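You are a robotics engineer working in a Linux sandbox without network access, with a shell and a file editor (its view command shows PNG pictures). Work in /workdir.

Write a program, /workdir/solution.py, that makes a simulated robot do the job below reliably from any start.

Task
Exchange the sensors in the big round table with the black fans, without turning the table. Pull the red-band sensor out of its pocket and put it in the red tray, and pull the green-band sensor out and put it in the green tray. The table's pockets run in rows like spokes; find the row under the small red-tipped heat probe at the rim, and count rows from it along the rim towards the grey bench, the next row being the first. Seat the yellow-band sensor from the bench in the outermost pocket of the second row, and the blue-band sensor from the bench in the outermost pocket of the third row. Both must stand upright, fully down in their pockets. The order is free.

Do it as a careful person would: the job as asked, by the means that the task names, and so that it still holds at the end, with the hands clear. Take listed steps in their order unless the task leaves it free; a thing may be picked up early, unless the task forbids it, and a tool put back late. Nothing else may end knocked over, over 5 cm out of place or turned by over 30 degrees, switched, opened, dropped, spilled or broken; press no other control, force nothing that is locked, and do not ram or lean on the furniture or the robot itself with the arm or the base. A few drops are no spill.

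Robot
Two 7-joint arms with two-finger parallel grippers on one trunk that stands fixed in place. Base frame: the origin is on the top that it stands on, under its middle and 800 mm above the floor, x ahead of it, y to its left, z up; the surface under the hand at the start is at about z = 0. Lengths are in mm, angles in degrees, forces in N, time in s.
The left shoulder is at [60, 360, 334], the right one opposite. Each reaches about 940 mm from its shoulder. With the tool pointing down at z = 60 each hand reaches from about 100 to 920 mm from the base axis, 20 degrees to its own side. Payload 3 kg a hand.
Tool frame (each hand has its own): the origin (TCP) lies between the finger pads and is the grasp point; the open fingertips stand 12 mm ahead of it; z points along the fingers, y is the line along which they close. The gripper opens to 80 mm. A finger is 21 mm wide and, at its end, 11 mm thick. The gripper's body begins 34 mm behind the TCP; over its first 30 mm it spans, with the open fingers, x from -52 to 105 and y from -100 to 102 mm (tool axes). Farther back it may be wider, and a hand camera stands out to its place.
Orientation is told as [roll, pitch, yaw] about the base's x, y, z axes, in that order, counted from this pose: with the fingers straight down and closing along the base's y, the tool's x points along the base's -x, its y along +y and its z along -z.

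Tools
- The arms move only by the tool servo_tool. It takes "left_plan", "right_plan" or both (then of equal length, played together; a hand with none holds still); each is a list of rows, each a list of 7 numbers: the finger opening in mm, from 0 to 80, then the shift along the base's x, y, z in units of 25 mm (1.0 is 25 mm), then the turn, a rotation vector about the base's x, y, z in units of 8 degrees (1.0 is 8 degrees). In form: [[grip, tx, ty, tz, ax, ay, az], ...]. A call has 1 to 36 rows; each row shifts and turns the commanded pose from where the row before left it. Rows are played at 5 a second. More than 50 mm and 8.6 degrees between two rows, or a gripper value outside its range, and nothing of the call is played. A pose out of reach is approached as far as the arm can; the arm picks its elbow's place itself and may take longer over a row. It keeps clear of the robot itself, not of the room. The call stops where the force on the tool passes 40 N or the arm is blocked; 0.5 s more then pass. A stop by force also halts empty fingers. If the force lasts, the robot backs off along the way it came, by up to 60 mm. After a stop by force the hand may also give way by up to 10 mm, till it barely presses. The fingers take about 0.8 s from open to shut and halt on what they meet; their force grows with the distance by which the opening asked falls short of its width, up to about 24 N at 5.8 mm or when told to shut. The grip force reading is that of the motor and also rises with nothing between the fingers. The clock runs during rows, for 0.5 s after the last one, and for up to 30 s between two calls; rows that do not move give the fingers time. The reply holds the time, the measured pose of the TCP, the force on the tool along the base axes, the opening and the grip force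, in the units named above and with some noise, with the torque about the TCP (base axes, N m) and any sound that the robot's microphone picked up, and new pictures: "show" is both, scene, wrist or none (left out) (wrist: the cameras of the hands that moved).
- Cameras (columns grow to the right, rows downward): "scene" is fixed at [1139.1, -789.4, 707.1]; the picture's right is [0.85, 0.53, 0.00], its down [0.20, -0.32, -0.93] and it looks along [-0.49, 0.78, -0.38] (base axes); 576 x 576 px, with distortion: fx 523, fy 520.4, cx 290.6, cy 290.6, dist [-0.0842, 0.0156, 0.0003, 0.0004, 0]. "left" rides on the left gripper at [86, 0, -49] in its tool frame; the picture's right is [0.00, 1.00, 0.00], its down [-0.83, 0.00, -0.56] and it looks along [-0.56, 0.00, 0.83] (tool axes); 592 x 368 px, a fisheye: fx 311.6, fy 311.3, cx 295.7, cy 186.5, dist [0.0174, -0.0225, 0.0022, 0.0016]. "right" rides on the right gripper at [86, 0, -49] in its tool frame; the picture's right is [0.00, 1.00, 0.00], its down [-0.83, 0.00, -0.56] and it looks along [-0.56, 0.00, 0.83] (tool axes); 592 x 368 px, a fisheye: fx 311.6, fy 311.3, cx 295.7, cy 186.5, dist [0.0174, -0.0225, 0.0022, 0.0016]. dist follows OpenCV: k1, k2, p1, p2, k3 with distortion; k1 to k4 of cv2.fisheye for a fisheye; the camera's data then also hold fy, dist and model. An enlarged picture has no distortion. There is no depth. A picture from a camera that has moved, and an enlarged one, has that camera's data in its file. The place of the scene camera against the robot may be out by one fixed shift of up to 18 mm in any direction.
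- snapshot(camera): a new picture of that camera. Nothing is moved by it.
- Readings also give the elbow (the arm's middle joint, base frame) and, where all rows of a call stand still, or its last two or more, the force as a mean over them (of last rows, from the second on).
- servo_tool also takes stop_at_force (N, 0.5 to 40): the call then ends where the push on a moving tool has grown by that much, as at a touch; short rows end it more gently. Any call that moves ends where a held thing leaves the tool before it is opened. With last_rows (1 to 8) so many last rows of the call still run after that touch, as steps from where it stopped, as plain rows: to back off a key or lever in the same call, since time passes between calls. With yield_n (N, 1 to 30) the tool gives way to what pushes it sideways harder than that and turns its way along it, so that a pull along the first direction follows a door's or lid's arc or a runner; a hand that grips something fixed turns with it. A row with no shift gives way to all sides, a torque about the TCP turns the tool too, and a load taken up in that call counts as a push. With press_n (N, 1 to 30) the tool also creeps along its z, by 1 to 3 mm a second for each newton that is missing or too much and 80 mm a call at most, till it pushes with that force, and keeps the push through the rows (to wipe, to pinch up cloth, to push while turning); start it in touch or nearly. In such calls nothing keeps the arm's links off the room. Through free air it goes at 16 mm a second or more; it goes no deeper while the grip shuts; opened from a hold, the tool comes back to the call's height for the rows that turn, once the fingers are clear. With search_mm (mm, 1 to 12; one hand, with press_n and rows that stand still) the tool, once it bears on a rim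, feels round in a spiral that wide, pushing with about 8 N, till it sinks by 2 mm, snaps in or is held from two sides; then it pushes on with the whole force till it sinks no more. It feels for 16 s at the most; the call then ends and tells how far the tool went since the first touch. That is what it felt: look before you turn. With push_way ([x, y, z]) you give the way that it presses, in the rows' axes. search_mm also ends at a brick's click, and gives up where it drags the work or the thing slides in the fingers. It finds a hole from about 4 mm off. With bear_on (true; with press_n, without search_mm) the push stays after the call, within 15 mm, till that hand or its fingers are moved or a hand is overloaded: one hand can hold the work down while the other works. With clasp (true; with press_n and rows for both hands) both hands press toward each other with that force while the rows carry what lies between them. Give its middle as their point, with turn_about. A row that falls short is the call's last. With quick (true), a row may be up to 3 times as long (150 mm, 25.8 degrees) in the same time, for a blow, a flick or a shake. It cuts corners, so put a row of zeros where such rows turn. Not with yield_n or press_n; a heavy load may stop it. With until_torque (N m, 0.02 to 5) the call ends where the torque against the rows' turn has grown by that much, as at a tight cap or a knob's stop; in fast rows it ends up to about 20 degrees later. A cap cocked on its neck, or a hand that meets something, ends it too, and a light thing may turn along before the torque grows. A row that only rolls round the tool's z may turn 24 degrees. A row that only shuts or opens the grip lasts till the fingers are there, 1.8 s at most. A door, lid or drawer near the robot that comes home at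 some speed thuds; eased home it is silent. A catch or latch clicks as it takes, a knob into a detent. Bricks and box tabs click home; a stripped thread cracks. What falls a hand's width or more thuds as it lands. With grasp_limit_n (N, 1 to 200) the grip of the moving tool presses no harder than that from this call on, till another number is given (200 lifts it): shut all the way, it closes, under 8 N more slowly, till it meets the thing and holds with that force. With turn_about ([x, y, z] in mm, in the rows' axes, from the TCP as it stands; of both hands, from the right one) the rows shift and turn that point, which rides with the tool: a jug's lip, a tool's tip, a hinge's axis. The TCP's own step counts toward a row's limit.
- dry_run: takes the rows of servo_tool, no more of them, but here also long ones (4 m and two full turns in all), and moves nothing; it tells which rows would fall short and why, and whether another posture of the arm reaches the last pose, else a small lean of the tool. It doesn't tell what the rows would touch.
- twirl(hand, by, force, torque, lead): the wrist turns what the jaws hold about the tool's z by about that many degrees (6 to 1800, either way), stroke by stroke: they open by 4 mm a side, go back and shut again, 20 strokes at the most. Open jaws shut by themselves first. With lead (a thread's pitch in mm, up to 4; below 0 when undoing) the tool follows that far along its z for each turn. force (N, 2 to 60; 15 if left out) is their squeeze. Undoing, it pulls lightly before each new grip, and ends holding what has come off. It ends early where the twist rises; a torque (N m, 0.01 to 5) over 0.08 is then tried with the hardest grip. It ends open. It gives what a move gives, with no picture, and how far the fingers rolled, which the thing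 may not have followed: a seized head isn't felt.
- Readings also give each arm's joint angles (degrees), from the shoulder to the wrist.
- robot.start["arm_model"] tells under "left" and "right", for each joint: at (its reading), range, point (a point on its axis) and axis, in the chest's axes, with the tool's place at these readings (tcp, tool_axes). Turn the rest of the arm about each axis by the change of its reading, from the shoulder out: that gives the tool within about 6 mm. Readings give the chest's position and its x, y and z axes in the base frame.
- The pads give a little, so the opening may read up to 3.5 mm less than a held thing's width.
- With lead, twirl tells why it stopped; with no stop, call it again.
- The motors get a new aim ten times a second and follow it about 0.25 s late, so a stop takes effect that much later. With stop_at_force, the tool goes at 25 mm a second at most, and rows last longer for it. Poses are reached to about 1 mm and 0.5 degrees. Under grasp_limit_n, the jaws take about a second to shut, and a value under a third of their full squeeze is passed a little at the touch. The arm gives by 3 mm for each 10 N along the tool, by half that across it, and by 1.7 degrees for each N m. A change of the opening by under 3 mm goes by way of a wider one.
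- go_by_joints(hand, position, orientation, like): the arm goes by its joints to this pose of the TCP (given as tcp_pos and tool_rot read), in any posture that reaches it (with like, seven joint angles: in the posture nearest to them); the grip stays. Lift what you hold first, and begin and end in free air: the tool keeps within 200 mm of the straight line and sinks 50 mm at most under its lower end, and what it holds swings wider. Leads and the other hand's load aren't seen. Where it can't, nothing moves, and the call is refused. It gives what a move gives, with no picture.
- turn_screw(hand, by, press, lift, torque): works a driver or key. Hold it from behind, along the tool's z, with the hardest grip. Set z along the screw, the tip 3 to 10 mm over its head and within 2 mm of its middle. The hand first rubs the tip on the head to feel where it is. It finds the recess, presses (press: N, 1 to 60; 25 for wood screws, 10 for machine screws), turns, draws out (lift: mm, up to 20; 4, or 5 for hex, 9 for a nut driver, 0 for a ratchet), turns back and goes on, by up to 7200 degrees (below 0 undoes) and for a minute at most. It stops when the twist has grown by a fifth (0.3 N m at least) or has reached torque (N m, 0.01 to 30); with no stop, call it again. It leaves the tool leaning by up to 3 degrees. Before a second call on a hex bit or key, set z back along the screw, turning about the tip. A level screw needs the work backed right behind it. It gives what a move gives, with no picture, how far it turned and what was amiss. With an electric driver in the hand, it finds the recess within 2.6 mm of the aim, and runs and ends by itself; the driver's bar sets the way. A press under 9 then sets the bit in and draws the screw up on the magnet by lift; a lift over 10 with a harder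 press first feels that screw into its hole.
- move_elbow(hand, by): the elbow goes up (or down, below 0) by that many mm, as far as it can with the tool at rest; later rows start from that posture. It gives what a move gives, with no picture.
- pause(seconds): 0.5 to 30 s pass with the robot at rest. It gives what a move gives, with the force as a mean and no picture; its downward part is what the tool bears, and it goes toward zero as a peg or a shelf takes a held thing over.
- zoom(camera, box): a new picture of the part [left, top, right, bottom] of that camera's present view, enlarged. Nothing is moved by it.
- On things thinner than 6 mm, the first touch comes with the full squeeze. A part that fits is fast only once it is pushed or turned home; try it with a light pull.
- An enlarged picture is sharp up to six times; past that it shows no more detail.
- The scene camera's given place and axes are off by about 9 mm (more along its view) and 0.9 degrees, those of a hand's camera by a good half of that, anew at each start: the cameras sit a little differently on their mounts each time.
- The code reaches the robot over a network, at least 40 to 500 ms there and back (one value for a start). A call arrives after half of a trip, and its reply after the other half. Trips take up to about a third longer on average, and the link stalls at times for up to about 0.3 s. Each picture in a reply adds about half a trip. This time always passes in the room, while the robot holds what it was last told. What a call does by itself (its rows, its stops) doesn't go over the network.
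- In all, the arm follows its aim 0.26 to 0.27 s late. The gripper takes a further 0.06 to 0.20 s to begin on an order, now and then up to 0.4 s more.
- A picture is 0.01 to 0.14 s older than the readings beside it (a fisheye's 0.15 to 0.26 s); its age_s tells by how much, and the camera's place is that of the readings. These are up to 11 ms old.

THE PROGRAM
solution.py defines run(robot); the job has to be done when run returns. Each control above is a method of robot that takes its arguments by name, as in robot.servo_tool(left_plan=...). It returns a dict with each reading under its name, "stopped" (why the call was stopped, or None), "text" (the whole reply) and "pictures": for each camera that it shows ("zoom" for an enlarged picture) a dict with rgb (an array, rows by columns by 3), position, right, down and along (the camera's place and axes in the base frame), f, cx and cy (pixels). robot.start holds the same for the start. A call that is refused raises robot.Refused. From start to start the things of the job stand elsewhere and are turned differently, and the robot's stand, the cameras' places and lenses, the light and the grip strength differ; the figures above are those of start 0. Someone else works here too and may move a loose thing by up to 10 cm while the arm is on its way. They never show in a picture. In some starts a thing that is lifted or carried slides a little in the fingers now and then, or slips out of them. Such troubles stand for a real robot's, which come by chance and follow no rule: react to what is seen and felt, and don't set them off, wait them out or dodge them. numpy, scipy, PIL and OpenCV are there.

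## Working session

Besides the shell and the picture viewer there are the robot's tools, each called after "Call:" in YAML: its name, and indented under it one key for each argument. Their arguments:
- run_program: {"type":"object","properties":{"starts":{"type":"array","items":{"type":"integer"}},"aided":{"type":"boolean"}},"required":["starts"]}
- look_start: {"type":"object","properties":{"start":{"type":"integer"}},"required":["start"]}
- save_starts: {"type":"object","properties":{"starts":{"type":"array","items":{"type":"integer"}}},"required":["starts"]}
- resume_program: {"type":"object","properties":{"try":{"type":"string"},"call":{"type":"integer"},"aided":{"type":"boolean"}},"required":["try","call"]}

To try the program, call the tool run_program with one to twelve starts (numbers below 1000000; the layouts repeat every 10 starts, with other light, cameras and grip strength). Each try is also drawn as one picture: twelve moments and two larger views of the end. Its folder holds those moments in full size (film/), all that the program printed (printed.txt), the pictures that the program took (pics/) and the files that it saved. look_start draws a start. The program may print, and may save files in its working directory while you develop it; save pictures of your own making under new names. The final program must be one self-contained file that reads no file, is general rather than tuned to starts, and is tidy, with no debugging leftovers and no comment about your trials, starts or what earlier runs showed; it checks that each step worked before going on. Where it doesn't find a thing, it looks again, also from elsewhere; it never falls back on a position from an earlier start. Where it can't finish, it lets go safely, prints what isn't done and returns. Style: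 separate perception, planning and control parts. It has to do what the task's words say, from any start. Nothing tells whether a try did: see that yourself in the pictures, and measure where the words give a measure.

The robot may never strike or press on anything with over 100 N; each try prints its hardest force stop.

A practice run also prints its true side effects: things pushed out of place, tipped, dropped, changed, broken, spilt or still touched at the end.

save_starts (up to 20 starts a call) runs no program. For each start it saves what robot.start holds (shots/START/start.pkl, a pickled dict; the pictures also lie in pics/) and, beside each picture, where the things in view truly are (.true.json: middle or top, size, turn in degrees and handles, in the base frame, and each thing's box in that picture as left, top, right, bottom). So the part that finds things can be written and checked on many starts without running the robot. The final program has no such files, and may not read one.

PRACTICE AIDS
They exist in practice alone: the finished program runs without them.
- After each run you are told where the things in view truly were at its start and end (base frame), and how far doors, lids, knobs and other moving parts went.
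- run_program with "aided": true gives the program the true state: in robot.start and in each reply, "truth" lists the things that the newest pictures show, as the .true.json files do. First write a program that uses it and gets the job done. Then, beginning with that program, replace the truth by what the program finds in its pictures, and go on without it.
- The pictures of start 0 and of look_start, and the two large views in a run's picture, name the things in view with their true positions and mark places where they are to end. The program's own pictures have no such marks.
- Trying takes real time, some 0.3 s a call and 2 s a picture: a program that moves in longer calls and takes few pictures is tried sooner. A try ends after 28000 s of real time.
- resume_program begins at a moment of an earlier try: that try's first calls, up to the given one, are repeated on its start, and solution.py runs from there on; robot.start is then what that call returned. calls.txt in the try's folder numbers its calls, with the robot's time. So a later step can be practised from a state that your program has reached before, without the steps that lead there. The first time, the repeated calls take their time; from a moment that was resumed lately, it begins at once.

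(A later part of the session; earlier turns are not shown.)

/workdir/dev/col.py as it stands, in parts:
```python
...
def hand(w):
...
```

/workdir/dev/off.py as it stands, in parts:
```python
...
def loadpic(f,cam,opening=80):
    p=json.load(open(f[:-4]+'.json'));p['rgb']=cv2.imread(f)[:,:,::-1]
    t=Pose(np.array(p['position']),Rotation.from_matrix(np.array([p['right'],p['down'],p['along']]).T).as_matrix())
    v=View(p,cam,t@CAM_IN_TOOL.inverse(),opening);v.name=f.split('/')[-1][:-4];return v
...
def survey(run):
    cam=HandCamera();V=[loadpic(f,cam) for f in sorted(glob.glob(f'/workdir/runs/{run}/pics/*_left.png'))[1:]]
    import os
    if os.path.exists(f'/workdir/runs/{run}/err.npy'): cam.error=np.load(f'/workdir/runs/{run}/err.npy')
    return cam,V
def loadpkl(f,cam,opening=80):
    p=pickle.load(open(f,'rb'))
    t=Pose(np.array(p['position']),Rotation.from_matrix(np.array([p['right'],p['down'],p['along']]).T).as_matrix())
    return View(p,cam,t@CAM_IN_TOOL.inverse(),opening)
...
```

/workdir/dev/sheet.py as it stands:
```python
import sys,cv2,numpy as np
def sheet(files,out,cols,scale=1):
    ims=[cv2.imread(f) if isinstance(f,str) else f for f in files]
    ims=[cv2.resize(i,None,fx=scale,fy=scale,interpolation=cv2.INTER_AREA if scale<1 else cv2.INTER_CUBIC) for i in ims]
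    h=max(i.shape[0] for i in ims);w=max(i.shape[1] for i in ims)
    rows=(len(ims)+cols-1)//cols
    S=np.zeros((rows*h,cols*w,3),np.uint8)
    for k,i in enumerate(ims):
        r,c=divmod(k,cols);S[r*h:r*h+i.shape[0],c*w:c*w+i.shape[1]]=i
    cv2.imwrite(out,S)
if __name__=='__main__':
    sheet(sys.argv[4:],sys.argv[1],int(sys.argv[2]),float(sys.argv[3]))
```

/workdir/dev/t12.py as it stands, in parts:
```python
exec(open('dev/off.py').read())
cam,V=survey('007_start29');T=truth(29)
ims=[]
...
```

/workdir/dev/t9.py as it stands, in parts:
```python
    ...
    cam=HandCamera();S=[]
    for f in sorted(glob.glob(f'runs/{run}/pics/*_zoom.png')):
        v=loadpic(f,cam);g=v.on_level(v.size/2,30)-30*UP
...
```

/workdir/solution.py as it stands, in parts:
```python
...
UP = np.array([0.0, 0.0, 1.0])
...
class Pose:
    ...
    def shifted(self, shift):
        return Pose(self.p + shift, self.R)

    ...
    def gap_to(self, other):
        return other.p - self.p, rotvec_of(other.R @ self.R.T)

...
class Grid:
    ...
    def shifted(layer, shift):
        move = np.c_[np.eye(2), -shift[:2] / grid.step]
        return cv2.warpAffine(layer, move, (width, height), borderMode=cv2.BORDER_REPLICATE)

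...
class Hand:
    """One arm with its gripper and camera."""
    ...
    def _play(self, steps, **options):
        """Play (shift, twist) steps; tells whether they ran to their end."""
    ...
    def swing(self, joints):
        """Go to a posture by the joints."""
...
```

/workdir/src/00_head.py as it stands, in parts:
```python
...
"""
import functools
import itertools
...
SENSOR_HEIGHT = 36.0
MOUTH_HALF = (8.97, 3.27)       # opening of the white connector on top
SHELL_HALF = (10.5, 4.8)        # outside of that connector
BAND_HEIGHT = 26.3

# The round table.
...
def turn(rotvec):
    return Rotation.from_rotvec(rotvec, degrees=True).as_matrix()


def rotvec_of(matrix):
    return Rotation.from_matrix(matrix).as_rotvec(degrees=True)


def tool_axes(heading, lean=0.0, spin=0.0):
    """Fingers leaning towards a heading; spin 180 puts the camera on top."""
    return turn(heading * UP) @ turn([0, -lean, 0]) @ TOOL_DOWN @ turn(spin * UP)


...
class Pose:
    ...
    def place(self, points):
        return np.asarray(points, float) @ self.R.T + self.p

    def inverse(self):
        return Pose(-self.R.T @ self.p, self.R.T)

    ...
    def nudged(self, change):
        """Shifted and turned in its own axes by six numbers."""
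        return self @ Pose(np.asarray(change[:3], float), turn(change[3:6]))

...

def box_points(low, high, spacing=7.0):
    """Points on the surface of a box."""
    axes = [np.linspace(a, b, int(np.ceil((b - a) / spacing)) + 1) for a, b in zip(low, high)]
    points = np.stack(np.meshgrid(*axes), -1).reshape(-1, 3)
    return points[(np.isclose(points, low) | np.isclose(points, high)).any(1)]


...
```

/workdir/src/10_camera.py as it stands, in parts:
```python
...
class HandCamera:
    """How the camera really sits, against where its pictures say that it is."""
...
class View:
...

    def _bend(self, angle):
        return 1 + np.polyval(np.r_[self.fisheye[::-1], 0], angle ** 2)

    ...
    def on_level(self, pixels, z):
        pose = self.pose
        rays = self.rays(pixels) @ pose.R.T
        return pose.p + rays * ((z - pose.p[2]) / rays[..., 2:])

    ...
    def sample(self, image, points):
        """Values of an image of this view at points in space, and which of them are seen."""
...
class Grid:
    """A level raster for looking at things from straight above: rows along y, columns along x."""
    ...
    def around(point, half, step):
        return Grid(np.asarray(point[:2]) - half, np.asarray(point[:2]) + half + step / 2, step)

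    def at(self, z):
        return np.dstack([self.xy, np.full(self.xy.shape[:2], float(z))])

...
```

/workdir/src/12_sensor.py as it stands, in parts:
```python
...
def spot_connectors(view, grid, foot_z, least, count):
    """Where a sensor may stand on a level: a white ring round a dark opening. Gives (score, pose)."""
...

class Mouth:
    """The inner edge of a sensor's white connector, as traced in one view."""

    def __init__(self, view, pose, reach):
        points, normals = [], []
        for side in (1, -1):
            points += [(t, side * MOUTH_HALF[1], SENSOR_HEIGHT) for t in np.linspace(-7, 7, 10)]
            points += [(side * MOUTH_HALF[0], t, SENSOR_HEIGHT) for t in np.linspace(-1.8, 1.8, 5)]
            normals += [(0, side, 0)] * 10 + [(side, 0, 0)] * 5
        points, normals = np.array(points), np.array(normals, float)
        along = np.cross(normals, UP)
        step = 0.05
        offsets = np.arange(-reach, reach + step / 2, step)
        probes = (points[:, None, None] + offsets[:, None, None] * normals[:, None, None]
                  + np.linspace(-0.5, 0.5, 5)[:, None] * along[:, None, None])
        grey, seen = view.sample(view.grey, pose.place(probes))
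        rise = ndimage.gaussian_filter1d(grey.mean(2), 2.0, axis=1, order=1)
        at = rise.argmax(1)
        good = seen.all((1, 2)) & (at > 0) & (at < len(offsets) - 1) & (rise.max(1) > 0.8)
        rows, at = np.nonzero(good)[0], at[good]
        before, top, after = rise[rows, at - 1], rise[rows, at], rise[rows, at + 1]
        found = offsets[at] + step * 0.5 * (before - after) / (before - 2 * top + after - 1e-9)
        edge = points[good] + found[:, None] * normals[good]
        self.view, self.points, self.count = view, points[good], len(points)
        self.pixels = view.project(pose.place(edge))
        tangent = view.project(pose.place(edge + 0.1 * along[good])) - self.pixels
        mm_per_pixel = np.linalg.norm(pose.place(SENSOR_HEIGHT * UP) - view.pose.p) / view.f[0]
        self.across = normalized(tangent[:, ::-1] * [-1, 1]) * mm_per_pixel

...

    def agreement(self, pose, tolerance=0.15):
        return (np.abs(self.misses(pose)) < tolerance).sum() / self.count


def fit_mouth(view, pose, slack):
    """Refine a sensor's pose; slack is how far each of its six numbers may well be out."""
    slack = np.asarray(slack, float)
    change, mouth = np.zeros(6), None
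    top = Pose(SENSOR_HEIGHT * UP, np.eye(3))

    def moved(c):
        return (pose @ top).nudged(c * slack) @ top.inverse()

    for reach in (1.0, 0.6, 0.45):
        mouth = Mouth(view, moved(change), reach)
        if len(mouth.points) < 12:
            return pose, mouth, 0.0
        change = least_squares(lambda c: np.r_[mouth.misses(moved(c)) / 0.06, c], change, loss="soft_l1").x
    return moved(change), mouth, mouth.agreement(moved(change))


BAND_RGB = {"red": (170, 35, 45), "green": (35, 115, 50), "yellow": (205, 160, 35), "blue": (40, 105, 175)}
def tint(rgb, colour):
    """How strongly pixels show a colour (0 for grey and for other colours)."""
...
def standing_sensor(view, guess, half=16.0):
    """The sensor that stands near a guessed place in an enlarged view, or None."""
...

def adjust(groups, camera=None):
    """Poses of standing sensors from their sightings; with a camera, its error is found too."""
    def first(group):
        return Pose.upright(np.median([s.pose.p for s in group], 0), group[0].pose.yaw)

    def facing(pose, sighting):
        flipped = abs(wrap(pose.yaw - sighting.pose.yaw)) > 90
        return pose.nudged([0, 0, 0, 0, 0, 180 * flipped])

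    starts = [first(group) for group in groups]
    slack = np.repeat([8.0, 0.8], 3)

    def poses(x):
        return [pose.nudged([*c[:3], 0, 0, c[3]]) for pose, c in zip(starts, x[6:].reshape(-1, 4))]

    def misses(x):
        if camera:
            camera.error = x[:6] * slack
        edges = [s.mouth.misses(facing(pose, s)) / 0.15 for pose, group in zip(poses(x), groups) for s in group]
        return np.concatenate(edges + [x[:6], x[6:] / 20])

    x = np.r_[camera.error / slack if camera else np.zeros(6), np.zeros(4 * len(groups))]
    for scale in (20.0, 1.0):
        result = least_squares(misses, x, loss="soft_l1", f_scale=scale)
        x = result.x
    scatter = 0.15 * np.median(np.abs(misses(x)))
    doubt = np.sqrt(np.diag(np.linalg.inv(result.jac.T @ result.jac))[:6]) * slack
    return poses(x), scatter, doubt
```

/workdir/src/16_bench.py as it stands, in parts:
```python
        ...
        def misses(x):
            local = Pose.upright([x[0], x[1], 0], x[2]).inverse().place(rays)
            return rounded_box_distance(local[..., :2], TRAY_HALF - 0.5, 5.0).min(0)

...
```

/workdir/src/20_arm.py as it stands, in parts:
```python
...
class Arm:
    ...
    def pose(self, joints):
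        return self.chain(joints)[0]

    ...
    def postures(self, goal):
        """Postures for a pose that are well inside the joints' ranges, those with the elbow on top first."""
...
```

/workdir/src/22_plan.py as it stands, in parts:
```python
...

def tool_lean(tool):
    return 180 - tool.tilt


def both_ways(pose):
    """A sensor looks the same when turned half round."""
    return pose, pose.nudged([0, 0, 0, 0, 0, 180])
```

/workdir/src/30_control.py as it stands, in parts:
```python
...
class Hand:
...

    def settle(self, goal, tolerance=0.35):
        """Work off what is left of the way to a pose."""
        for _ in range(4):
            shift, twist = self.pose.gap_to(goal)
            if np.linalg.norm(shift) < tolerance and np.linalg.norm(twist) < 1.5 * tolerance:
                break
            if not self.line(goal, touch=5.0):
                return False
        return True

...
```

```bash
cd /workdir && cat > dev/t16.py <<'E'
exec(open('dev/off.py').read())
def meas(v,s,name):
    P=s.pose;eye=P.inverse().place(v.pose.p)
    if eye[1]<0:P=both_ways(P)[1];eye=P.inverse().place(v.pose.p)
    phi=np.degrees(np.arctan2(eye[1],eye[2]-36));psi=np.degrees(np.arctan2(eye[0],eye[2]-36))
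    g=Grid([-8.2,-3],[8.2,3.01],.05);pts=P.place(g.at(36));rgb,_=v.sample(v.rgb,pts)
    L=np.log(rgb+12);gold=L[...,0]-L[...,2];gold-=np.median(gold);w=np.maximum(gold-0.35*gold.max(),0)
    c=(w[...,None]*g.xy).sum((0,1))/w.sum()
    zp=36-c[1]/(eye[1]-c[1])*(eye[2]-36)
    zs=np.arange(15,34,.1);pts=P.place(np.stack(np.broadcast_arrays(np.linspace(-6,6,9)[:,None],5.1,zs),-1));rgb,_=v.sample(v.rgb,pts)
    t=tint(rgb,s.colour).mean(0);w=np.maximum(t-.5*t.max(),0)
    print(name,s.colour,f'd{np.linalg.norm(eye):.0f} phi {phi:.0f} psi {psi:.0f} gold {gold.max():.2f} zpin {zp:.2f} | band {t.max():.2f} z {(w*zs).sum()/(w.sum()+1e-9):.2f}')
cam=HandCamera();cam.error=np.array([0,0,4.8,0,0,0.])
for n,z in(('r0z',124),('r1z',124),('r2z',124),('y0z',0),('y1z',0),('y2z',0),('y3z',60),('s1z',138),('s3z',124)):
    v=loadpkl(f'runs/004_start5/{n}.pkl',cam,46 if n[1] in'01' else 26);g=v.on_level(v.size/2,z+27)-27*UP
    s=standing_sensor(v,g)
    if s and s.colour:meas(v,s,n)
    else: print(n,s)
cam,V=survey('007_start28')
for f in sorted(glob.glob('runs/007_start28/pics/*_zoom.png')):
    v=loadpic(f,cam);z=124 if v.pose.p[0]>650 else 0;s=standing_sensor(v,v.on_level(v.size/2,z+30)-30*UP)
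    if s and s.colour:meas(v,s,f[-12:-9])
E
python dev/t16.py
```

```text
r0z red d199 phi 18 psi 8 gold 0.81 zpin 32.86 | band 0.80 z 27.29
r1z red d148 phi 15 psi 8 gold 0.93 zpin 33.45 | band 0.86 z 27.56
r2z red d124 phi 3 psi 1 gold 0.96 zpin 34.18 | band 0.54 z 25.13
y0z blue d206 phi 8 psi 0 gold 0.93 zpin 34.07 | band 0.51 z 27.64
y1z None
y2z None
y3z blue d122 phi 14 psi 0 gold 0.94 zpin 34.13 | band 0.71 z 27.83
s1z blue d127 phi 14 psi -0 gold 0.94 zpin 33.82 | band 0.64 z 26.64
s3z blue d184 phi 8 psi 1 gold 0.89 zpin 34.06 | band 0.55 z 28.20
006 blue d428 phi 5 psi 26 gold 0.76 zpin 31.89 | band 0.12 z 27.93
008 yellow d411 phi 20 psi 4 gold 0.68 zpin 32.33 | band 1.05 z 26.80
012 yellow d415 phi 7 psi -12 gold 0.67 zpin 33.11 | band 0.77 z 27.66
014 blue d411 phi 7 psi 7 gold 0.62 zpin 33.77 | band 0.29 z 27.77
019 yellow d409 phi 9 psi 14 gold 0.67 zpin 32.46 | band 0.85 z 27.19
020 blue d436 phi 10 psi -26 gold 0.70 zpin 32.19 | band 0.31 z 27.27
033 blue d420 phi 13 psi -21 gold 0.69 zpin 32.25 | band 0.32 z 27.02
034 yellow d396 phi 3 psi 12 gold 0.70 zpin 32.99 | band 0.63 z 28.68
039 blue d412 phi 24 psi -2 gold 0.68 zpin 32.35 | band 0.50 z 26.75
040 yellow d401 phi 19 psi -6 gold 1.56 zpin 31.14 | band 1.12 z 26.87
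053 red d285 phi 23 psi 8 gold 0.79 zpin 32.38 | band 0.97 z 26.94
062 red d296 phi 0 psi -30 gold 0.87 zpin 32.26 | band 0.23 z 20.45
068 red d311 phi 25 psi 45 gold 1.26 zpin 32.22 | band 0.85 z 26.78
069 green d285 phi 30 psi -33 gold 0.96 zpin 32.71 | band 0.00 z 0.00
```

```bash
cd /workdir && cat > dev/t17.py <<'E'
exec(open('dev/off.py').read())
cam=HandCamera();cam.error=np.array([0,0,4.8,0,0,0.])
for n,z in(('y1z',0),('y2z',0),('y3z',60),('s1z',138),('s2z',127),('r3z',124),('r4z',144)):
    v=loadpkl(f'runs/004_start5/{n}.pkl',cam,46 if n=='y1z' else 26);g=v.on_level(v.size/2,z+27)-27*UP
    for dz in(-6,-3,0,3,6):
        r=spot_connectors(v,Grid.around(g,28,.35),z+dz,-1,1)
        for sc,p in r:
            q,m,a=fit_mouth(v,p,[6,6,8,0,0,10]);print(n,dz,round(sc,2),p.p,p.yaw,'->',q.p,round(q.yaw,1),round(a,2),len(m.points))
E
python dev/t17.py
```

```text
y1z -6 0.55 [442.93 234.09  -6.  ] 25.0 -> [442.65 235.19  -2.13] 26.1 0.97 30
y1z -3 0.65 [442.58 234.79  -3.  ] 25.0 -> [442.65 235.19  -2.13] 26.1 0.97 30
y1z 0 0.64 [441.88 235.49   0.  ] 25.0 -> [442.38 234.9   -2.67] 26.2 0.67 30
y1z 3 0.59 [441.53 236.54   3.  ] 25.0 -> [442.65 235.19  -2.13] 26.1 0.97 30
y1z 6 0.24 [441.18 237.24   6.  ] 15.000000000000002 -> [442.3  235.92  -1.67] 18.5 0.37 22
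y2z -6 0.54 [441.8  233.75  -6.  ] 29.999999999999996 -> [441.12 234.61  -2.02] 26.2 1.0 30
y2z -3 0.6 [441.45 234.45  -3.  ] 25.0 -> [441.49 234.6   -2.65] 26.1 0.67 30
y2z 0 0.63 [441.1  235.15   0.  ] 25.0 -> [441.48 234.61  -2.63] 26.1 0.67 30
y2z 3 0.48 [440.75 236.2    3.  ] 29.999999999999996 -> [441.12 234.61  -2.01] 26.2 1.0 30
y2z 6 0.19 [439.35 242.85   6.  ] 140.0 -> [439.35 242.85   6.  ] 140.0 0.0 11
y3z -6 0.61 [442.7  233.95  54.  ] 29.999999999999996 -> [441.99 235.45  60.39] 26.2 1.0 30
y3z -3 0.72 [442.35 234.65  57.  ] 25.0 -> [441.99 235.45  60.39] 26.2 1.0 30
y3z 0 0.74 [442.   235.35  60.  ] 25.0 -> [441.99 235.45  60.39] 26.2 1.0 30
y3z 3 0.64 [441.65 236.05  63.  ] 29.999999999999996 -> [441.99 235.45  60.39] 26.2 1.0 30
y3z 6 0.38 [441.65 236.05  66.  ] 35.0 -> [441.99 235.45  60.39] 26.2 1.0 30
s1z -6 0.47 [855.2  343.03 132.  ] 119.99999999999999 -> [856.36 343.26 134.95] 117.6 0.83 30
s1z -3 0.52 [855.9  343.38 135.  ] 115.0 -> [856.36 343.26 134.96] 117.6 0.83 30
s1z 0 0.38 [857.3  344.08 138.  ] 115.0 -> [856.36 343.26 134.97] 117.6 0.83 30
s1z 3 0.25 [855.9  341.98 141.  ] 155.0 -> [853.92 340.22 131.32] 158.3 0.3 12
s1z 6 0.26 [856.25 342.68 144.  ] 150.0 -> [855.58 342.23 143.3 ] 149.8 0.23 15
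s2z -6 0.43 [855.77 340.96 121.  ] 115.0 -> [856.6  341.09 122.77] 117.6 0.73 30
s2z -3 0.41 [857.17 341.66 124.  ] 115.0 -> [856.6  341.1  122.78] 117.6 0.73 30
s2z 0 0.31 [857.17 341.66 127.  ] 109.99999999999999 -> [856.6  341.1  122.79] 117.6 0.73 30
s2z 3 0.26 [854.02 341.66 130.  ] 75.0 -> [854.25 341.33 127.9 ] 73.1 0.23 14
s2z 6 0.26 [855.07 341.31 133.  ] 80.0 -> [856.27 341.47 136.68] 80.7 0.33 14
r3z -6 0.45 [965.27 205.89 118.  ] 135.0 -> [965.08 205.87 125.28] 138.7 1.0 30
r3z -3 0.52 [965.27 206.24 121.  ] 140.0 -> [965.08 205.87 125.28] 138.7 1.0 30
r3z 0 0.55 [965.62 205.89 124.  ] 140.0 -> [965.08 205.87 125.28] 138.7 1.0 30
r3z 3 0.6 [965.27 205.89 127.  ] 140.0 -> [965.08 205.87 125.28] 138.7 1.0 30
r3z 6 0.28 [965.27 205.89 130.  ] 145.0 -> [965.08 205.87 125.28] 138.7 1.0 30
r4z -6 0.47 [964.57 204.8  138.  ] 130.0 -> [963.78 204.24 145.72] 138.7 1.0 30
r4z -3 0.63 [963.87 204.45 141.  ] 140.0 -> [963.78 204.24 145.73] 138.7 1.0 30
r4z 0 0.64 [963.87 204.45 144.  ] 140.0 -> [963.78 204.24 145.73] 138.7 1.0 30
r4z 3 0.68 [964.22 204.45 147.  ] 140.0 -> [963.78 204.24 145.73] 138.7 1.0 30
r4z 6 0.53 [964.22 204.45 150.  ] 140.0 -> [963.78 204.24 145.73] 138.7 1.0 30
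```

```bash
cd /workdir && python - <<'E'
p='/workdir/src/12_sensor.py';s=open(p).read()
s=s.replace("grey.mean(2), 2.0, axis=1, order=1)","grey.mean(2), 3.5, axis=1, order=1, mode=\"nearest\")").replace("(rise.max(1) > 0.8)","(rise.max(1) > 0.4)")
s=s.replace("tolerance=0.15","tolerance=0.3").replace("for reach in (1.0, 0.6, 0.45):","for reach in (1.1, 0.8, 0.7):")
i=s.index("def adjust(")
s=s[:i]+'''def band_tilt(view, pose, colour):
    """The turn about its mouth's long axis that puts a sensor's band where the view shows it."""
    eye = pose.inverse().place(view.pose.p) - SENSOR_HEIGHT * UP
    head_on = -np.degrees(np.arctan2(eye[1], eye[2]))
    tilts = head_on + np.arange(-50, 50.1, 0.25)
    line = np.linspace([-6, 4.9, BAND_HEIGHT - SENSOR_HEIGHT], [6, 4.9, BAND_HEIGHT - SENSOR_HEIGHT], 9)
    points = np.array([line * [1, np.sign(tilt - head_on + 1e-6), 1] @ turn([tilt, 0, 0]).T for tilt in tilts])
    strength = np.median(tint(view.sample(view.rgb, pose.place(points + SENSOR_HEIGHT * UP))[0], colour), 1)
    ridge = strength - ndimage.grey_opening(strength, 80)
    if ridge.max() < 0.15:
        return None
    runs, _ = ndimage.label(ridge > ridge.max() / 2)
    return float(np.average(tilts, weights=ridge * (runs == runs[ridge.argmax()])))


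def held_sensor(view, expected, colour):
    """The pose of the sensor between the fingers, which may have slid and tilted, or None."""
    local = view.seen_from(expected)
    spots = [spot for z in (0, -4, 4, -8, -13) for spot in spot_connectors(local, Grid.around(np.zeros(2), 30, 0.35), z, 0.15, 1)]
    top = Pose(SENSOR_HEIGHT * UP, np.eye(3))
    for _, pose in sorted(spots, key=lambda spot: -spot[0])[:3]:
        pose = min(both_ways(pose), key=lambda way: abs(way.yaw))
        for _ in range(3):
            pose, _, agreement = fit_mouth(local, pose, [6, 6, 8, 0, 0, 10])
            tilt = band_tilt(local, pose, colour)
            if tilt is None:
                break
            pose = (pose @ top).nudged([0, 0, 0, tilt, 0, 0]) @ top.inverse()
        if tilt is not None and agreement > 0.7:
            return expected @ pose
    return None


'''+s[i:]
open(p,'w').write(s)
p='/workdir/src/10_camera.py';s=open(p).read()
s=s.replace('''    def _bend(''','''    def seen_from(self, frame):
        """This view with its camera's place told in another frame."""
        other = copy.copy(self)
        other.told = frame.inverse() @ self.told
        return other

    def _bend(''')
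open(p,'w').write(s)
p='/workdir/src/22_plan.py';s=open(p).read()
i=s.index("def tool_lean");tail=s[i:];s=s[:i].rstrip()+"\n";open(p,'w').write(s)
p='/workdir/src/00_head.py';s=open(p).read()
s=s.replace("def box_points",tail+"\n\ndef box_points").replace("import functools","import copy\nimport functools").replace("BAND_HEIGHT = 26.3","BAND_HEIGHT = 26.4");open(p,'w').write(s)
E
cat > dev/t17.py <<'E'
exec(open('dev/off.py').read())
cam=HandCamera();cam.error=np.array([0,0,4.8,0,0,0.])
for n,c,a,sk in(('y1z','blue',45,0),('y2z','blue',45,0),('y3z','blue',45,0),('s1z','blue',45,0),('s2z','blue',45,0),('r3z','red',60,-24),('r4z','red',60,-24)):
    v=loadpkl(f'runs/004_start5/{n}.pkl',cam,46 if n=='y1z' else 26)
    ax=tool_axes(90+sk,a,180);G=Pose(np.array([0,0,28.])-4*ax[:,2],ax);E=v.hand@G.inverse()
    for d in([0]*6,[0,4,-5,12,0,0]):
        t=time.time();p=held_sensor(v,E.nudged(d),c);r=p and E.inverse()@p
        print(n,r and (r.p,r.place([0,0,36]),rotvec_of(r.R)),round(time.time()-t,1))
for run in('007_start28','007_start29'):
  cam,V=survey(run);S=[];e=cam.error;cam.error=np.zeros(6)
  for f in sorted(glob.glob(f'runs/{run}/pics/*_zoom.png')):
    v=loadpic(f,cam);z=124 if v.pose.p[0]>650 else 0;s=standing_sensor(v,v.on_level(v.size/2,z+30)-30*UP)
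    if s and s.colour:S.append(s)
  G=[[s for s in S if s.colour==c] for c in BAND_RGB];P,sc,doubt=adjust([g for g in G if g],cam);print(len(S),e,cam.error,sc,[p.p for p in P])
  print(np.array([s2.pose.p[2] for s in S for s2 in [standing_sensor(s.mouth.view,P[list(BAND_RGB).index(s.colour)].p)] if s2]))
E
python dev/t17.py
```

```text
y1z None 1.2
y1z None 1.0
y2z None 0.9
y2z None 1.1
y3z (array([-0.08,  2.05,  1.54]), array([-0.08,  2.34, 37.54]), array([-0.46,  0.  , -0.5 ])) 0.8
y3z (array([-0.15,  2.04,  1.53]), array([-0.08,  2.33, 37.53]), array([-0.46,  0.11, -0.53])) 0.8
s1z (array([-0.07,  2.87, -3.04]), array([-0.08,  2.3 , 32.95]), array([ 0.91, -0.  , -0.38])) 0.9
s1z (array([-0.12,  2.84, -2.86]), array([ 0.  ,  2.35, 33.14]), array([ 0.78,  0.2 , -0.52])) 0.9
s2z (array([ 0.06,  2.77, -3.02]), array([ 0.06,  2.33, 32.98]), array([ 0.7 , -0.  , -0.49])) 0.9
s2z (array([-0.1 ,  2.77, -3.01]), array([ 0.06,  2.33, 32.99]), array([ 0.7 ,  0.26, -0.56])) 0.8
r3z (array([1.74, 3.57, 1.18]), array([ 1.75,  3.99, 37.18]), array([-0.66,  0.  , -0.29])) 1.0
r3z (array([1.71, 3.57, 1.18]), array([ 1.75,  3.99, 37.18]), array([-0.66,  0.06, -0.28])) 1.0
r4z (array([1.72, 3.64, 1.24]), array([ 1.73,  3.99, 37.24]), array([-0.55,  0.  , -0.27])) 0.9
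r4z (array([1.69, 3.64, 1.24]), array([ 1.73,  3.99, 37.24]), array([-0.55,  0.06, -0.27])) 0.9
13 [-3.07 -0.55  2.74  0.1   0.39  0.42] [-3.05 -0.58  2.87  0.1   0.39  0.41] 0.02766896941622621 [array([911.91, 302.99, 124.34]), array([769.75, 520.43, 124.06]), array([535.62, 407.07,   0.23]), array([565.7 , 331.99,  -0.05])]
[  1.62   0.92   2.     1.9    1.73   1.07   0.55   1.55   0.26 125.76 125.24 125.33 124.06]
17 [ 7.09  0.81  7.77  0.14  0.23 -0.14] [ 7.09  0.81  7.75  0.13  0.23 -0.14] 0.042416580036923106 [array([937.25, 265.04, 119.94]), array([818.81, 470.59, 123.89]), array([414.24, 249.27,  -0.3 ]), array([395.22, 288.22,  -0.52])]
[  0.99   0.51   0.06  -0.74   1.3    1.11   1.52   1.55  -0.     0.02   0.3  120.34 123.62 124.38 120.68 124.05 120.05]
```

```bash
cd /workdir && cat > dev/t18.py <<'E'
exec(open('dev/off.py').read())
cam=HandCamera();cam.error=np.array([0,0,4.8,0,0,0.]);ims=[]
for n in('y1z','y2z'):
    v=loadpkl(f'runs/004_start5/{n}.pkl',cam,46 if n=='y1z' else 26)
    ax=tool_axes(90,45,180);G=Pose(np.array([0,0,28.])-4*ax[:,2],ax);E=v.hand@G.inverse();L=v.seen_from(E)
    sc,p=spot_connectors(L,Grid.around(np.zeros(2),30,.35),0,.15,1)[0];p=min(both_ways(p),key=lambda w:abs(w.yaw))
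    q,m,a=fit_mouth(L,p,[6,6,8,0,0,10]);print(sc,q.p,q.yaw,a,m.misses(q),band_tilt(L,q,'blue'))
    im=L.rgb[:,:,::-1].copy()
    for x in m.pixels:cv2.circle(im,tuple(x.round().astype(int)),2,(0,0,255),-1)
    ims.append(im[150:450])
sheet(ims,'dev/a.png',2,1.2)
E
python dev/t18.py
```

```text
0.6581982970237732 [ 0.74  1.57 -1.22] -0.42951796024259475 0.6666666666666666 [ 0.1   0.09  0.1   0.1   0.1   0.09  0.08  0.07  0.05  0.03  0.42 -0.46 -0.42 -0.42 -0.41  0.12  0.11  0.12  0.11  0.09  0.06  0.03  0.04  0.06  0.06  0.34
 -0.43 -0.4  -0.4  -0.39] 0.5944246181367793
0.6422619223594666 [-0.11  1.68 -1.13] -0.5517662523493647 0.6666666666666666 [ 0.07  0.06  0.08  0.09  0.1   0.1   0.09  0.08  0.06  0.05  0.33 -0.43 -0.4  -0.41 -0.41  0.11  0.1   0.07  0.03  0.06  0.11  0.08  0.05  0.06  0.07  0.34
 -0.45 -0.42 -0.41 -0.42] 0.42840645668533983
```

View /workdir/dev/a.png

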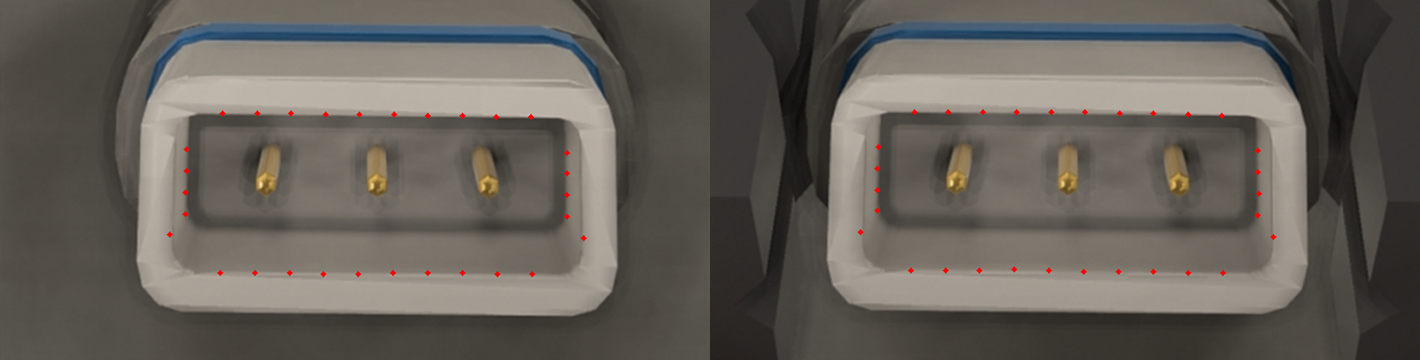

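```bash
cd /workdir && python - <<'E'
p='/workdir/src/12_sensor.py';s=open(p).read()
i=s.index('class Mouth:');j=s.index("        along = np.cross(normals, UP)")
s=s[:i]+'''class Mouth:
    """The edges of the white rim on top of a sensor, as traced in one view."""

    def __init__(self, view, pose, reach):
        eye = pose.inverse().place(view.pose.p) - SENSOR_HEIGHT * UP
        points, normals = [], []
        for axis, length, count in ((0, 1.8, 6), (1, 7.0, 10)):
            for outward in np.eye(3)[axis], -np.eye(3)[axis]:
                # A white wall that shows beside an edge blurs it, unless the wall shows broadly.
                edges = []
                if not 0.05 < MOUTH_DEPTH * (MOUTH_HALF[axis] - eye @ outward) / eye[2] < 1.4:
                    edges.append((MOUTH_HALF[axis] * outward + SENSOR_HEIGHT * UP, outward))
                if eye @ outward < SHELL_HALF[axis] + 0.02 * eye[2]:
                    edges.append((SHELL_HALF[axis] * outward + SHELL_EDGE * UP, -outward))
                for middle, to_white in edges:
                    points += list(middle + np.outer(np.linspace(-length, length, count), np.cross(outward, UP)))
                    normals += [to_white] * count
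        points, normals = np.array(points), np.array(normals)
'''+s[j:]
s=s.replace("self.view, self.points, self.count = view, points[good], len(points)","self.view, self.points, self.count = view, points[good], len(points);self.dbg=found")
open(p,'w').write(s)
p='/workdir/src/00_head.py';s=open(p).read()
s=s.replace("SHELL_HALF = (10.5, 4.8)        # outside of that connector\n","SHELL_HALF = (10.5, 4.8)        # outside of that connector\nMOUTH_DEPTH, SHELL_EDGE = 6.0, 35.6\n");open(p,'w').write(s)
E
cat > dev/t19.py <<'E'
exec(open('dev/off.py').read())
rows=[]
for run in sorted(glob.glob('runs/007*')):
  cam,V=survey(run[5:]);S=[];e=cam.error;cam.error=np.zeros(6)
  for f in sorted(glob.glob(f'{run}/pics/*_zoom.png')):
    v=loadpic(f,cam);z=124 if v.pose.p[0]>650 else 0;s=standing_sensor(v,v.on_level(v.size/2,z+30)-30*UP)
    if s and s.colour:S.append(s)
  G=[[s for s in S if s.colour==c] for c in BAND_RGB];P,sc,doubt=adjust([g for g in G if g],cam);print(len(S),e,cam.error,round(sc,3),[round(p.p[2],1) for p in P])
  Z=[]
  for g,p in zip(G,P):
    for s in g:
        q,m,a=fit_mouth(s.mouth.view,p,[6,6,8,0,0,10]);Z.append((q.p[2]-p.p[2],a))
        q,m,a=fit_mouth(s.mouth.view,p,[2,2,0,0,0,10]);eye=q.inverse().place(m.view.pose.p)
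        for pt,f in zip(m.points,m.dbg):
            ax=0 if abs(pt[0])>8 else 1;rows.append((ax,pt[2]<35.99,np.sign(pt[ax])*eye[ax]/eye[2],f))
  print(np.array(Z).T)
R=np.array(rows)
for ax in(0,1):
  for o in(0,1):
    print('end side'.split()[ax],'inner outer'.split()[o],[(lo,int(k.sum()),round(float(np.median(R[k,3])),2)) for lo in np.arange(-.8,.8,.2).round(1).tolist() for k in[(R[:,0]==ax)&(R[:,1]==o)&(R[:,2]>lo)&(R[:,2]<lo+.2)] if k.any()])
E
python dev/t19.py; python dev/t17.py | head -14 | sed -n '1~2p'
```

```text
14 [ 3.27 -2.06 -5.92 -0.23 -0.05 -0.53] [ 3.21 -2.32 -5.99 -0.27 -0.04 -0.53] 0.076 [np.float64(124.6), np.float64(125.0), np.float64(0.3), np.float64(0.2)]
[[ 1.04 -0.15  4.12  3.    1.63  1.77  0.77  2.9   0.7   2.58  1.53  0.44  0.83  1.95]
 [ 1.    0.96  0.75  0.88  1.    0.98  1.    1.    1.    1.    1.    1.    1.    1.  ]]
17 [-2.14  3.97 -0.59  0.14 -0.25 -0.17] [-2.12  4.02 -0.61  0.14 -0.25 -0.17] 0.084 [np.float64(124.5), np.float64(124.4), np.float64(0.1), np.float64(-0.0)]
[[1.18 2.48 3.59 1.5  1.42 0.77 2.37 1.15 1.93 2.56 2.87 1.75 2.78 2.72 2.15 0.28 3.15]
 [0.82 0.88 0.9  1.   1.   1.   1.   1.   1.   1.   1.   1.   1.   1.   1.   1.   1.  ]]
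13 [-3.07 -0.55  2.74  0.1   0.39  0.42] [-3.09 -0.57  2.87  0.1   0.39  0.41] 0.059 [np.float64(124.4), np.float64(126.7), np.float64(0.3), np.float64(0.1)]
[[ 0.86 -0.27  1.19  0.28  0.89  2.09  1.57  1.59  2.49  1.94  2.84  2.47  0.33]
 [ 1.    0.75  0.94  1.    1.    1.    1.    1.    1.    1.    1.    1.    1.  ]]
15 [ 7.09  0.81  7.77  0.14  0.23 -0.14] [ 7.09  0.82  8.15  0.15  0.24 -0.14] 0.088 [np.float64(120.8), np.float64(123.6), np.float64(-0.6), np.float64(-0.8)]
[[-0.01  3.49  1.59  1.41  1.01  1.44  2.13  2.2   1.37  2.91  2.26  1.22  2.68  2.44  1.16]
 [ 1.    0.88  1.    1.    1.    1.    1.    1.    1.    1.    1.    1.    1.    1.    1.  ]]
end inner [(-0.8, 18, -0.05), (-0.6, 66, -0.02), (-0.4, 96, -0.02), (-0.2, 12, -0.0), (-0.0, 144, 0.02), (0.2, 96, 0.04), (0.4, 66, 0.02), (0.6, 18, 0.02)]
end outer [(-0.8, 18, -0.3), (-0.6, 62, -0.14), (-0.4, 96, -0.08), (-0.2, 144, -0.03), (-0.0, 36, -0.0)]
side inner [(-0.8, 30, -0.08), (-0.6, 120, -0.04), (-0.4, 170, -0.01), (-0.2, 10, 0.0), (-0.0, 270, 0.04), (0.2, 170, 0.05), (0.4, 120, 0.03), (0.6, 30, 0.02)]
side outer [(-0.8, 30, -0.29), (-0.6, 120, -0.21), (-0.4, 170, -0.1), (-0.2, 267, -0.04), (-0.0, 28, 0.01)]
y1z (array([0.77, 1.93, 1.37]), array([ 0.78,  2.2 , 37.37]), array([-0.44,  0.  , -0.61])) 0.7
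y2z (array([-0.33,  1.95,  1.98]), array([-0.33,  2.44, 37.97]), array([-0.77,  0.  , -0.6 ])) 0.7
y3z (array([0.04, 2.03, 1.77]), array([ 0.05,  2.37, 37.77]), array([-0.54,  0.  , -0.69])) 0.7
s1z (array([-0.25,  2.77, -1.21]), array([-0.25,  2.76, 34.79]), array([ 0.02, -0.  , -0.45])) 0.8
s2z (array([-0.26,  2.67, -1.19]), array([-0.26,  2.77, 34.81]), array([-0.16,  0.  , -0.49])) 0.8
r3z (array([1.74, 3.56, 1.  ]), array([ 1.75,  3.99, 37.  ]), array([-0.68,  0.  , -0.41])) 1.0
r4z (array([1.74, 3.64, 0.89]), array([ 1.74,  3.99, 36.89]), array([-0.57,  0.  , -0.39])) 0.9
```

```bash
cd /workdir && sed -i 's/MOUTH_DEPTH, SHELL_EDGE = 6.0, 35.6/MOUTH_DEPTH = 6.0/' src/00_head.py && sed -i 's/SHELL_EDGE/SENSOR_HEIGHT/; s/;self.dbg=found//' src/12_sensor.py && sed -i 's/^        q,m,a=fit_mouth(s.mouth.view,p,\[2.*/        continue/; /^R=np/,$d' dev/t19.py && python dev/t19.py | cut -c1-200; python dev/t17.py | head -14 | sed -n '1~2p'
```

```text
14 [ 3.27 -2.06 -5.92 -0.23 -0.05 -0.53] [ 3.25 -2.11 -5.97 -0.24 -0.04 -0.53] 0.038 [np.float64(124.6), np.float64(125.0), np.float64(0.3), np.float64(0.0)]
[[ 0.03 -1.14 -0.05 -0.11 -0.07 -0.1  -0.05 -0.16 -0.54  0.62 -0.77 -0.19  0.39  0.32]
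 [ 1.    0.85  1.    1.    1.    1.    1.    1.    1.    1.    1.    1.    1.    1.  ]]
17 [-2.14  3.97 -0.59  0.14 -0.25 -0.17] [-2.1   3.98 -0.59  0.14 -0.25 -0.17] 0.061 [np.float64(124.4), np.float64(124.2), np.float64(-0.1), np.float64(-0.2)]
[[-0.33  0.69  0.82  0.8   0.85 -0.03  0.28  0.12 -0.08  0.47 -0.4   0.34 -0.16  1.   -0.42 -0.68  1.34]
 [ 0.97  1.    1.    1.    1.    1.    1.    1.    1.    1.    1.    1.    1.    1.    1.    1.    1.  ]]
12 [-3.07 -0.55  2.74  0.1   0.39  0.42] [-3.09 -0.64  2.86  0.09  0.39  0.41] 0.02 [np.float64(124.5), np.float64(124.5), np.float64(0.2), np.float64(-0.1)]
[[-0.54  0.8   0.01 -0.09  0.39  0.22  0.66  0.47  0.68  0.38  0.3  -0.36]
 [ 1.    0.88  1.    1.    1.    1.    1.    1.    1.    1.    1.    1.  ]]
16 [ 7.09  0.81  7.77  0.14  0.23 -0.14] [ 7.02  0.77  8.21  0.15  0.25 -0.14] 0.049 [np.float64(119.5), np.float64(123.5), np.float64(-0.8), np.float64(-1.0)]
[[-0.03  1.26  0.15  0.18  0.44  0.25 -0.41  1.04  0.96  0.04  0.52  0.69  0.49  1.14  1.31 -0.29]
 [ 1.    0.92  1.    1.    1.    1.    1.    1.    1.    1.    1.    1.    1.    1.    1.    1.  ]]
y1z (array([0.77, 1.9 , 0.92]), array([ 0.78,  2.11, 36.91]), array([-0.32,  0.  , -0.57])) 0.7
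y2z (array([-0.28,  1.91,  1.07]), array([-0.27,  2.24, 37.07]), array([-0.51,  0.  , -0.57])) 0.8
y3z (array([0.09, 2.01, 0.97]), array([ 0.09,  2.18, 36.97]), array([-0.28,  0.  , -0.65])) 0.7
s1z (array([-0.27,  2.69, -2.11]), array([-0.27,  2.56, 33.89]), array([ 0.21, -0.  , -0.45])) 0.9
s2z (array([-0.27,  2.68, -2.18]), array([-0.27,  2.56, 33.82]), array([ 0.19, -0.  , -0.47])) 0.8
r3z (array([1.74, 3.55, 0.58]), array([ 1.75,  3.99, 36.58]), array([-0.69,  0.  , -0.4 ])) 1.1
r4z (array([1.74, 3.63, 0.47]), array([ 1.75,  3.99, 36.47]), array([-0.58,  0.  , -0.38])) 1.0
```

```bash
cd /workdir && cat > dev/e6.py <<'E'

def run(robot):
    np.set_printoptions(suppress=True,precision=2,linewidth=160)
    other=Hand(robot,'right'); other.line(Pose(np.array([400.,-420,380]),tool_axes(0)),40)
    h=Hand(robot,'left');out=open('log.txt','w')
    g=Pose(np.array([850.,330,260]),tool_axes(38,40,180));q=next(h.arm.postures(g))
    h.swing(q);cmd=h.pose
    print('swing',*g.gap_to(cmd),file=out)
    Z=np.zeros(3)
    def step(d,n,name,tail=1,**o):
        nonlocal cmd
        d=np.array(d,float);h._play([(d/n,Z)]*n+[(Z,Z)]*tail,**o);cmd=cmd.shifted(d);print(name,d,*cmd.gap_to(h.pose),h.reading['stopped'],file=out)
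    for k in range(3):step(Z,1,'zero')
    step([20,15,-40],3,'move');step(Z,1,'zero');step(Z,5,'zero5')
    for k in range(3):step([0.5,0,0],1,'small')
    for k in range(3):step([-0.5,0,0],1,'small')
    for k in range(3):step([0,0,-5],3,'down',stop_at_force=3)
    for k in range(2):step([0,0.5,0],1,'smallT',stop_at_force=3)
    step([0,0,15],2,'up');step([0,0,-15],8,'down',stop_at_force=3);step([0,0,15],2,'up');step([0,0,-15],8,'down')
    step([0,0,15],2,'up',4);step([0,0,-15],8,'down',4,stop_at_force=3)
    out.close()
E
cat src/*.py dev/e6.py > solution.py
```

```text
(no output)
```

Call:
run_program:
  starts: [0]

```text
start 0: the program ran to its end; ended at 44 s after 25 calls; force stops 0; side effects: none; picture: runs/008_start0/film.png
truly, at the start (base frame, mm): red-band sensor middle [961.0, 304.0, 142.0], turned -41.0 degrees; red sorting tray middle [551.0, 79.0, 16.0], turned 38.0 degrees; green-band sensor middle [819.0, 521.0, 142.0], turned -70.0 degrees; green sorting tray middle [131.0, 170.0, 15.0], turned -67.0 degrees; yellow-band sensor middle [359.0, 236.0, 18.0], turned -78.0 degrees; fifth outer pocket top [901.0, 367.0, 124.0], turned -142.0 degrees; blue-band sensor middle [396.0, 187.0, 18.0], turned 65.0 degrees; fourth outer pocket top [853.0, 440.0, 124.0], turned -152.0 degrees; main switch middle [518.0, -30.0, 65.0], turned to 90.0 degrees (shut 0.0, open 90.0); fan switch middle [518.0, -95.0, 65.0], turned to 0.0 degrees (shut 0.0, open 120.0); belt switch middle [518.0, -163.0, 65.0], turned to 0.0 degrees (shut -50.0, open 50.0); table direction switch middle [518.0, -230.0, 65.0], turned to 0.0 degrees (shut 0.0, open 90.0); reset button middle [579.0, -235.0, 57.0], slid to -0.0 (shut 0.0, open 4.0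); pocket bar middle [315.0, 370.0, 6.0], turned -90.0 degrees; pocket bar middle [245.0, 370.0, 6.0], turned -90.0 degrees; emergency stop button middle [600.0, -310.0, 80.0], slid to 0.0 (shut 0.0, open 8.0)
truly, at the end (base frame, mm): red-band sensor middle [961.0, 304.0, 142.0], turned -41.0 degrees; red sorting tray middle [551.0, 79.0, 16.0], turned 38.0 degrees; green-band sensor middle [819.0, 521.0, 142.0], turned -70.0 degrees; green sorting tray middle [131.0, 170.0, 15.0], turned -67.0 degrees; yellow-band sensor middle [359.0, 236.0, 18.0], turned -78.0 degrees; fifth outer pocket top [901.0, 367.0, 124.0], turned -142.0 degrees; blue-band sensor middle [396.0, 187.0, 18.0], turned 65.0 degrees; fourth outer pocket top [853.0, 440.0, 124.0], turned -152.0 degrees; fan impeller middle [974.0, 450.0, 209.0], turned to 0.0 degrees (shut 0.0, open 360.0); round fan middle [974.0, 450.0, 203.0], turned -158.0 degrees; fan impeller middle [1110.0, 339.0, 209.0], turned to 0.0 degrees (shut 0.0, open 360.0); round fan middle [1110.0, 339.0, 203.0], turned -175.0 degrees; fan impeller middle [913.0, 618.0, 209.0], turned to -0.0 degrees (shut 0.0, open 360.0); round fan middle [913.0, 618.0, 203.0], turned -170.0 degrees; tester contact arm middle [442.0, -392.0, 99.0], turned to 150.0 degrees (shut 0.0, open 150.0); home button middle [518.0, -333.0, 57.0], slid to -0.0 (shut 0.0, open 4.0)
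truly, parts that move: main switch turns from 0 (shut) to 90 (open) degrees: 90 at the start, 90 to 90 on the way, 90 at the end; fan switch turns from 0 (shut) to 120 (open) degrees: 0 at the start, 0 to 0 on the way, 0 at the end; belt switch turns from -50 (shut) to 50 (open) degrees: 0 at the start, 0 to 0 on the way, 0 at the end; table direction switch turns from 0 (shut) to 90 (open) degrees: 0 at the start, 0 to 0 on the way, 0 at the end; reset button slides from 0 (shut) to 4 (open) mm: -0 at the start, -0 to -0 on the way, -0 at the end; emergency stop button slides from 0 (shut) to 8 (open) mm: 0 at the start, 0 to 0 on the way, 0 at the end; tester contact arm turns from 0 (shut) to 150 (open) degrees: 150 at the start, 150 to 150 on the way, 150 at the end; home button slides from 0 (shut) to 4 (open) mm: -0 at the start, -0 to -0 on the way, -0 at the end
```

```bash
cd /workdir && cat runs/008_start0/log.txt
```

```text
swing [-0.4 -0.2 -0.1] [-0.    0.25  0.13]
zero [0. 0. 0.] [-0.1  0.4  0.3] [-0.12 -0.09  0.07] None
zero [0. 0. 0.] [-0.1  0.4  0.3] [-0.12 -0.09  0.07] None
zero [0. 0. 0.] [-0.1  0.4  0.3] [-0.12 -0.09  0.07] None
move [ 20.  15. -40.] [ 0.4 -0.6  1.2] [-0.12 -0.09  0.07] None
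zero [0. 0. 0.] [ 0.4 -0.7  1.4] [-0.12 -0.09  0.07] None
zero5 [0. 0. 0.] [ 0.4 -0.7  1.4] [-0.12 -0.09  0.07] None
small [0.5 0.  0. ] [0.6 0.1 1.2] [-0.12 -0.09  0.07] None
small [0.5 0.  0. ] [0.1 0.1 1.3] [-0.12 -0.09  0.07] None
small [0.5 0.  0. ] [0.7 0.1 0.2] [-0.12 -0.09  0.07] None
small [-0.5  0.   0. ] [1.2 0.1 0.3] [-0.12 -0.09  0.07] None
small [-0.5  0.   0. ] [0.1 0.3 0.4] [-0.12 -0.09  0.07] None
small [-0.5  0.   0. ] [0.6 0.3 0.3] [-0.12 -0.09  0.07] None
down [ 0.  0. -5.] [0.6 0.2 0.1] [-0.12 -0.09  0.07] None
down [ 0.  0. -5.] [ 0.2 -0.3 -0.2] [-0.12 -0.09  0.07] None
down [ 0.  0. -5.] [ 0.1 -0.4 -0.1] [-0.12 -0.09  0.07] None
smallT [0.  0.5 0. ] [-0.4  0.4  0.1] [-0.12 -0.09  0.07] None
smallT [0.  0.5 0. ] [-0.3 -0.2  0.1] [-0.12 -0.09  0.07] None
up [ 0.  0. 15.] [-0.4 -0.1  0.2] [-0.12 -0.09  0.07] None
down [  0.   0. -15.] [ 0.5 -0.4 -0.1] [-0.12 -0.09  0.07] None
up [ 0.  0. 15.] [ 0.4 -0.2 -0.3] [-0.12 -0.09  0.07] None
down [  0.   0. -15.] [ 0.9 -0.1 -0.3] [-0.12 -0.09  0.07] None
up [ 0.  0. 15.] [-0.1 -0.7 -0.1] [-0.12 -0.09  0.07] None
down [  0.   0. -15.] [-0.2  0.2 -0.1] [-0.12 -0.09  0.07] None
```

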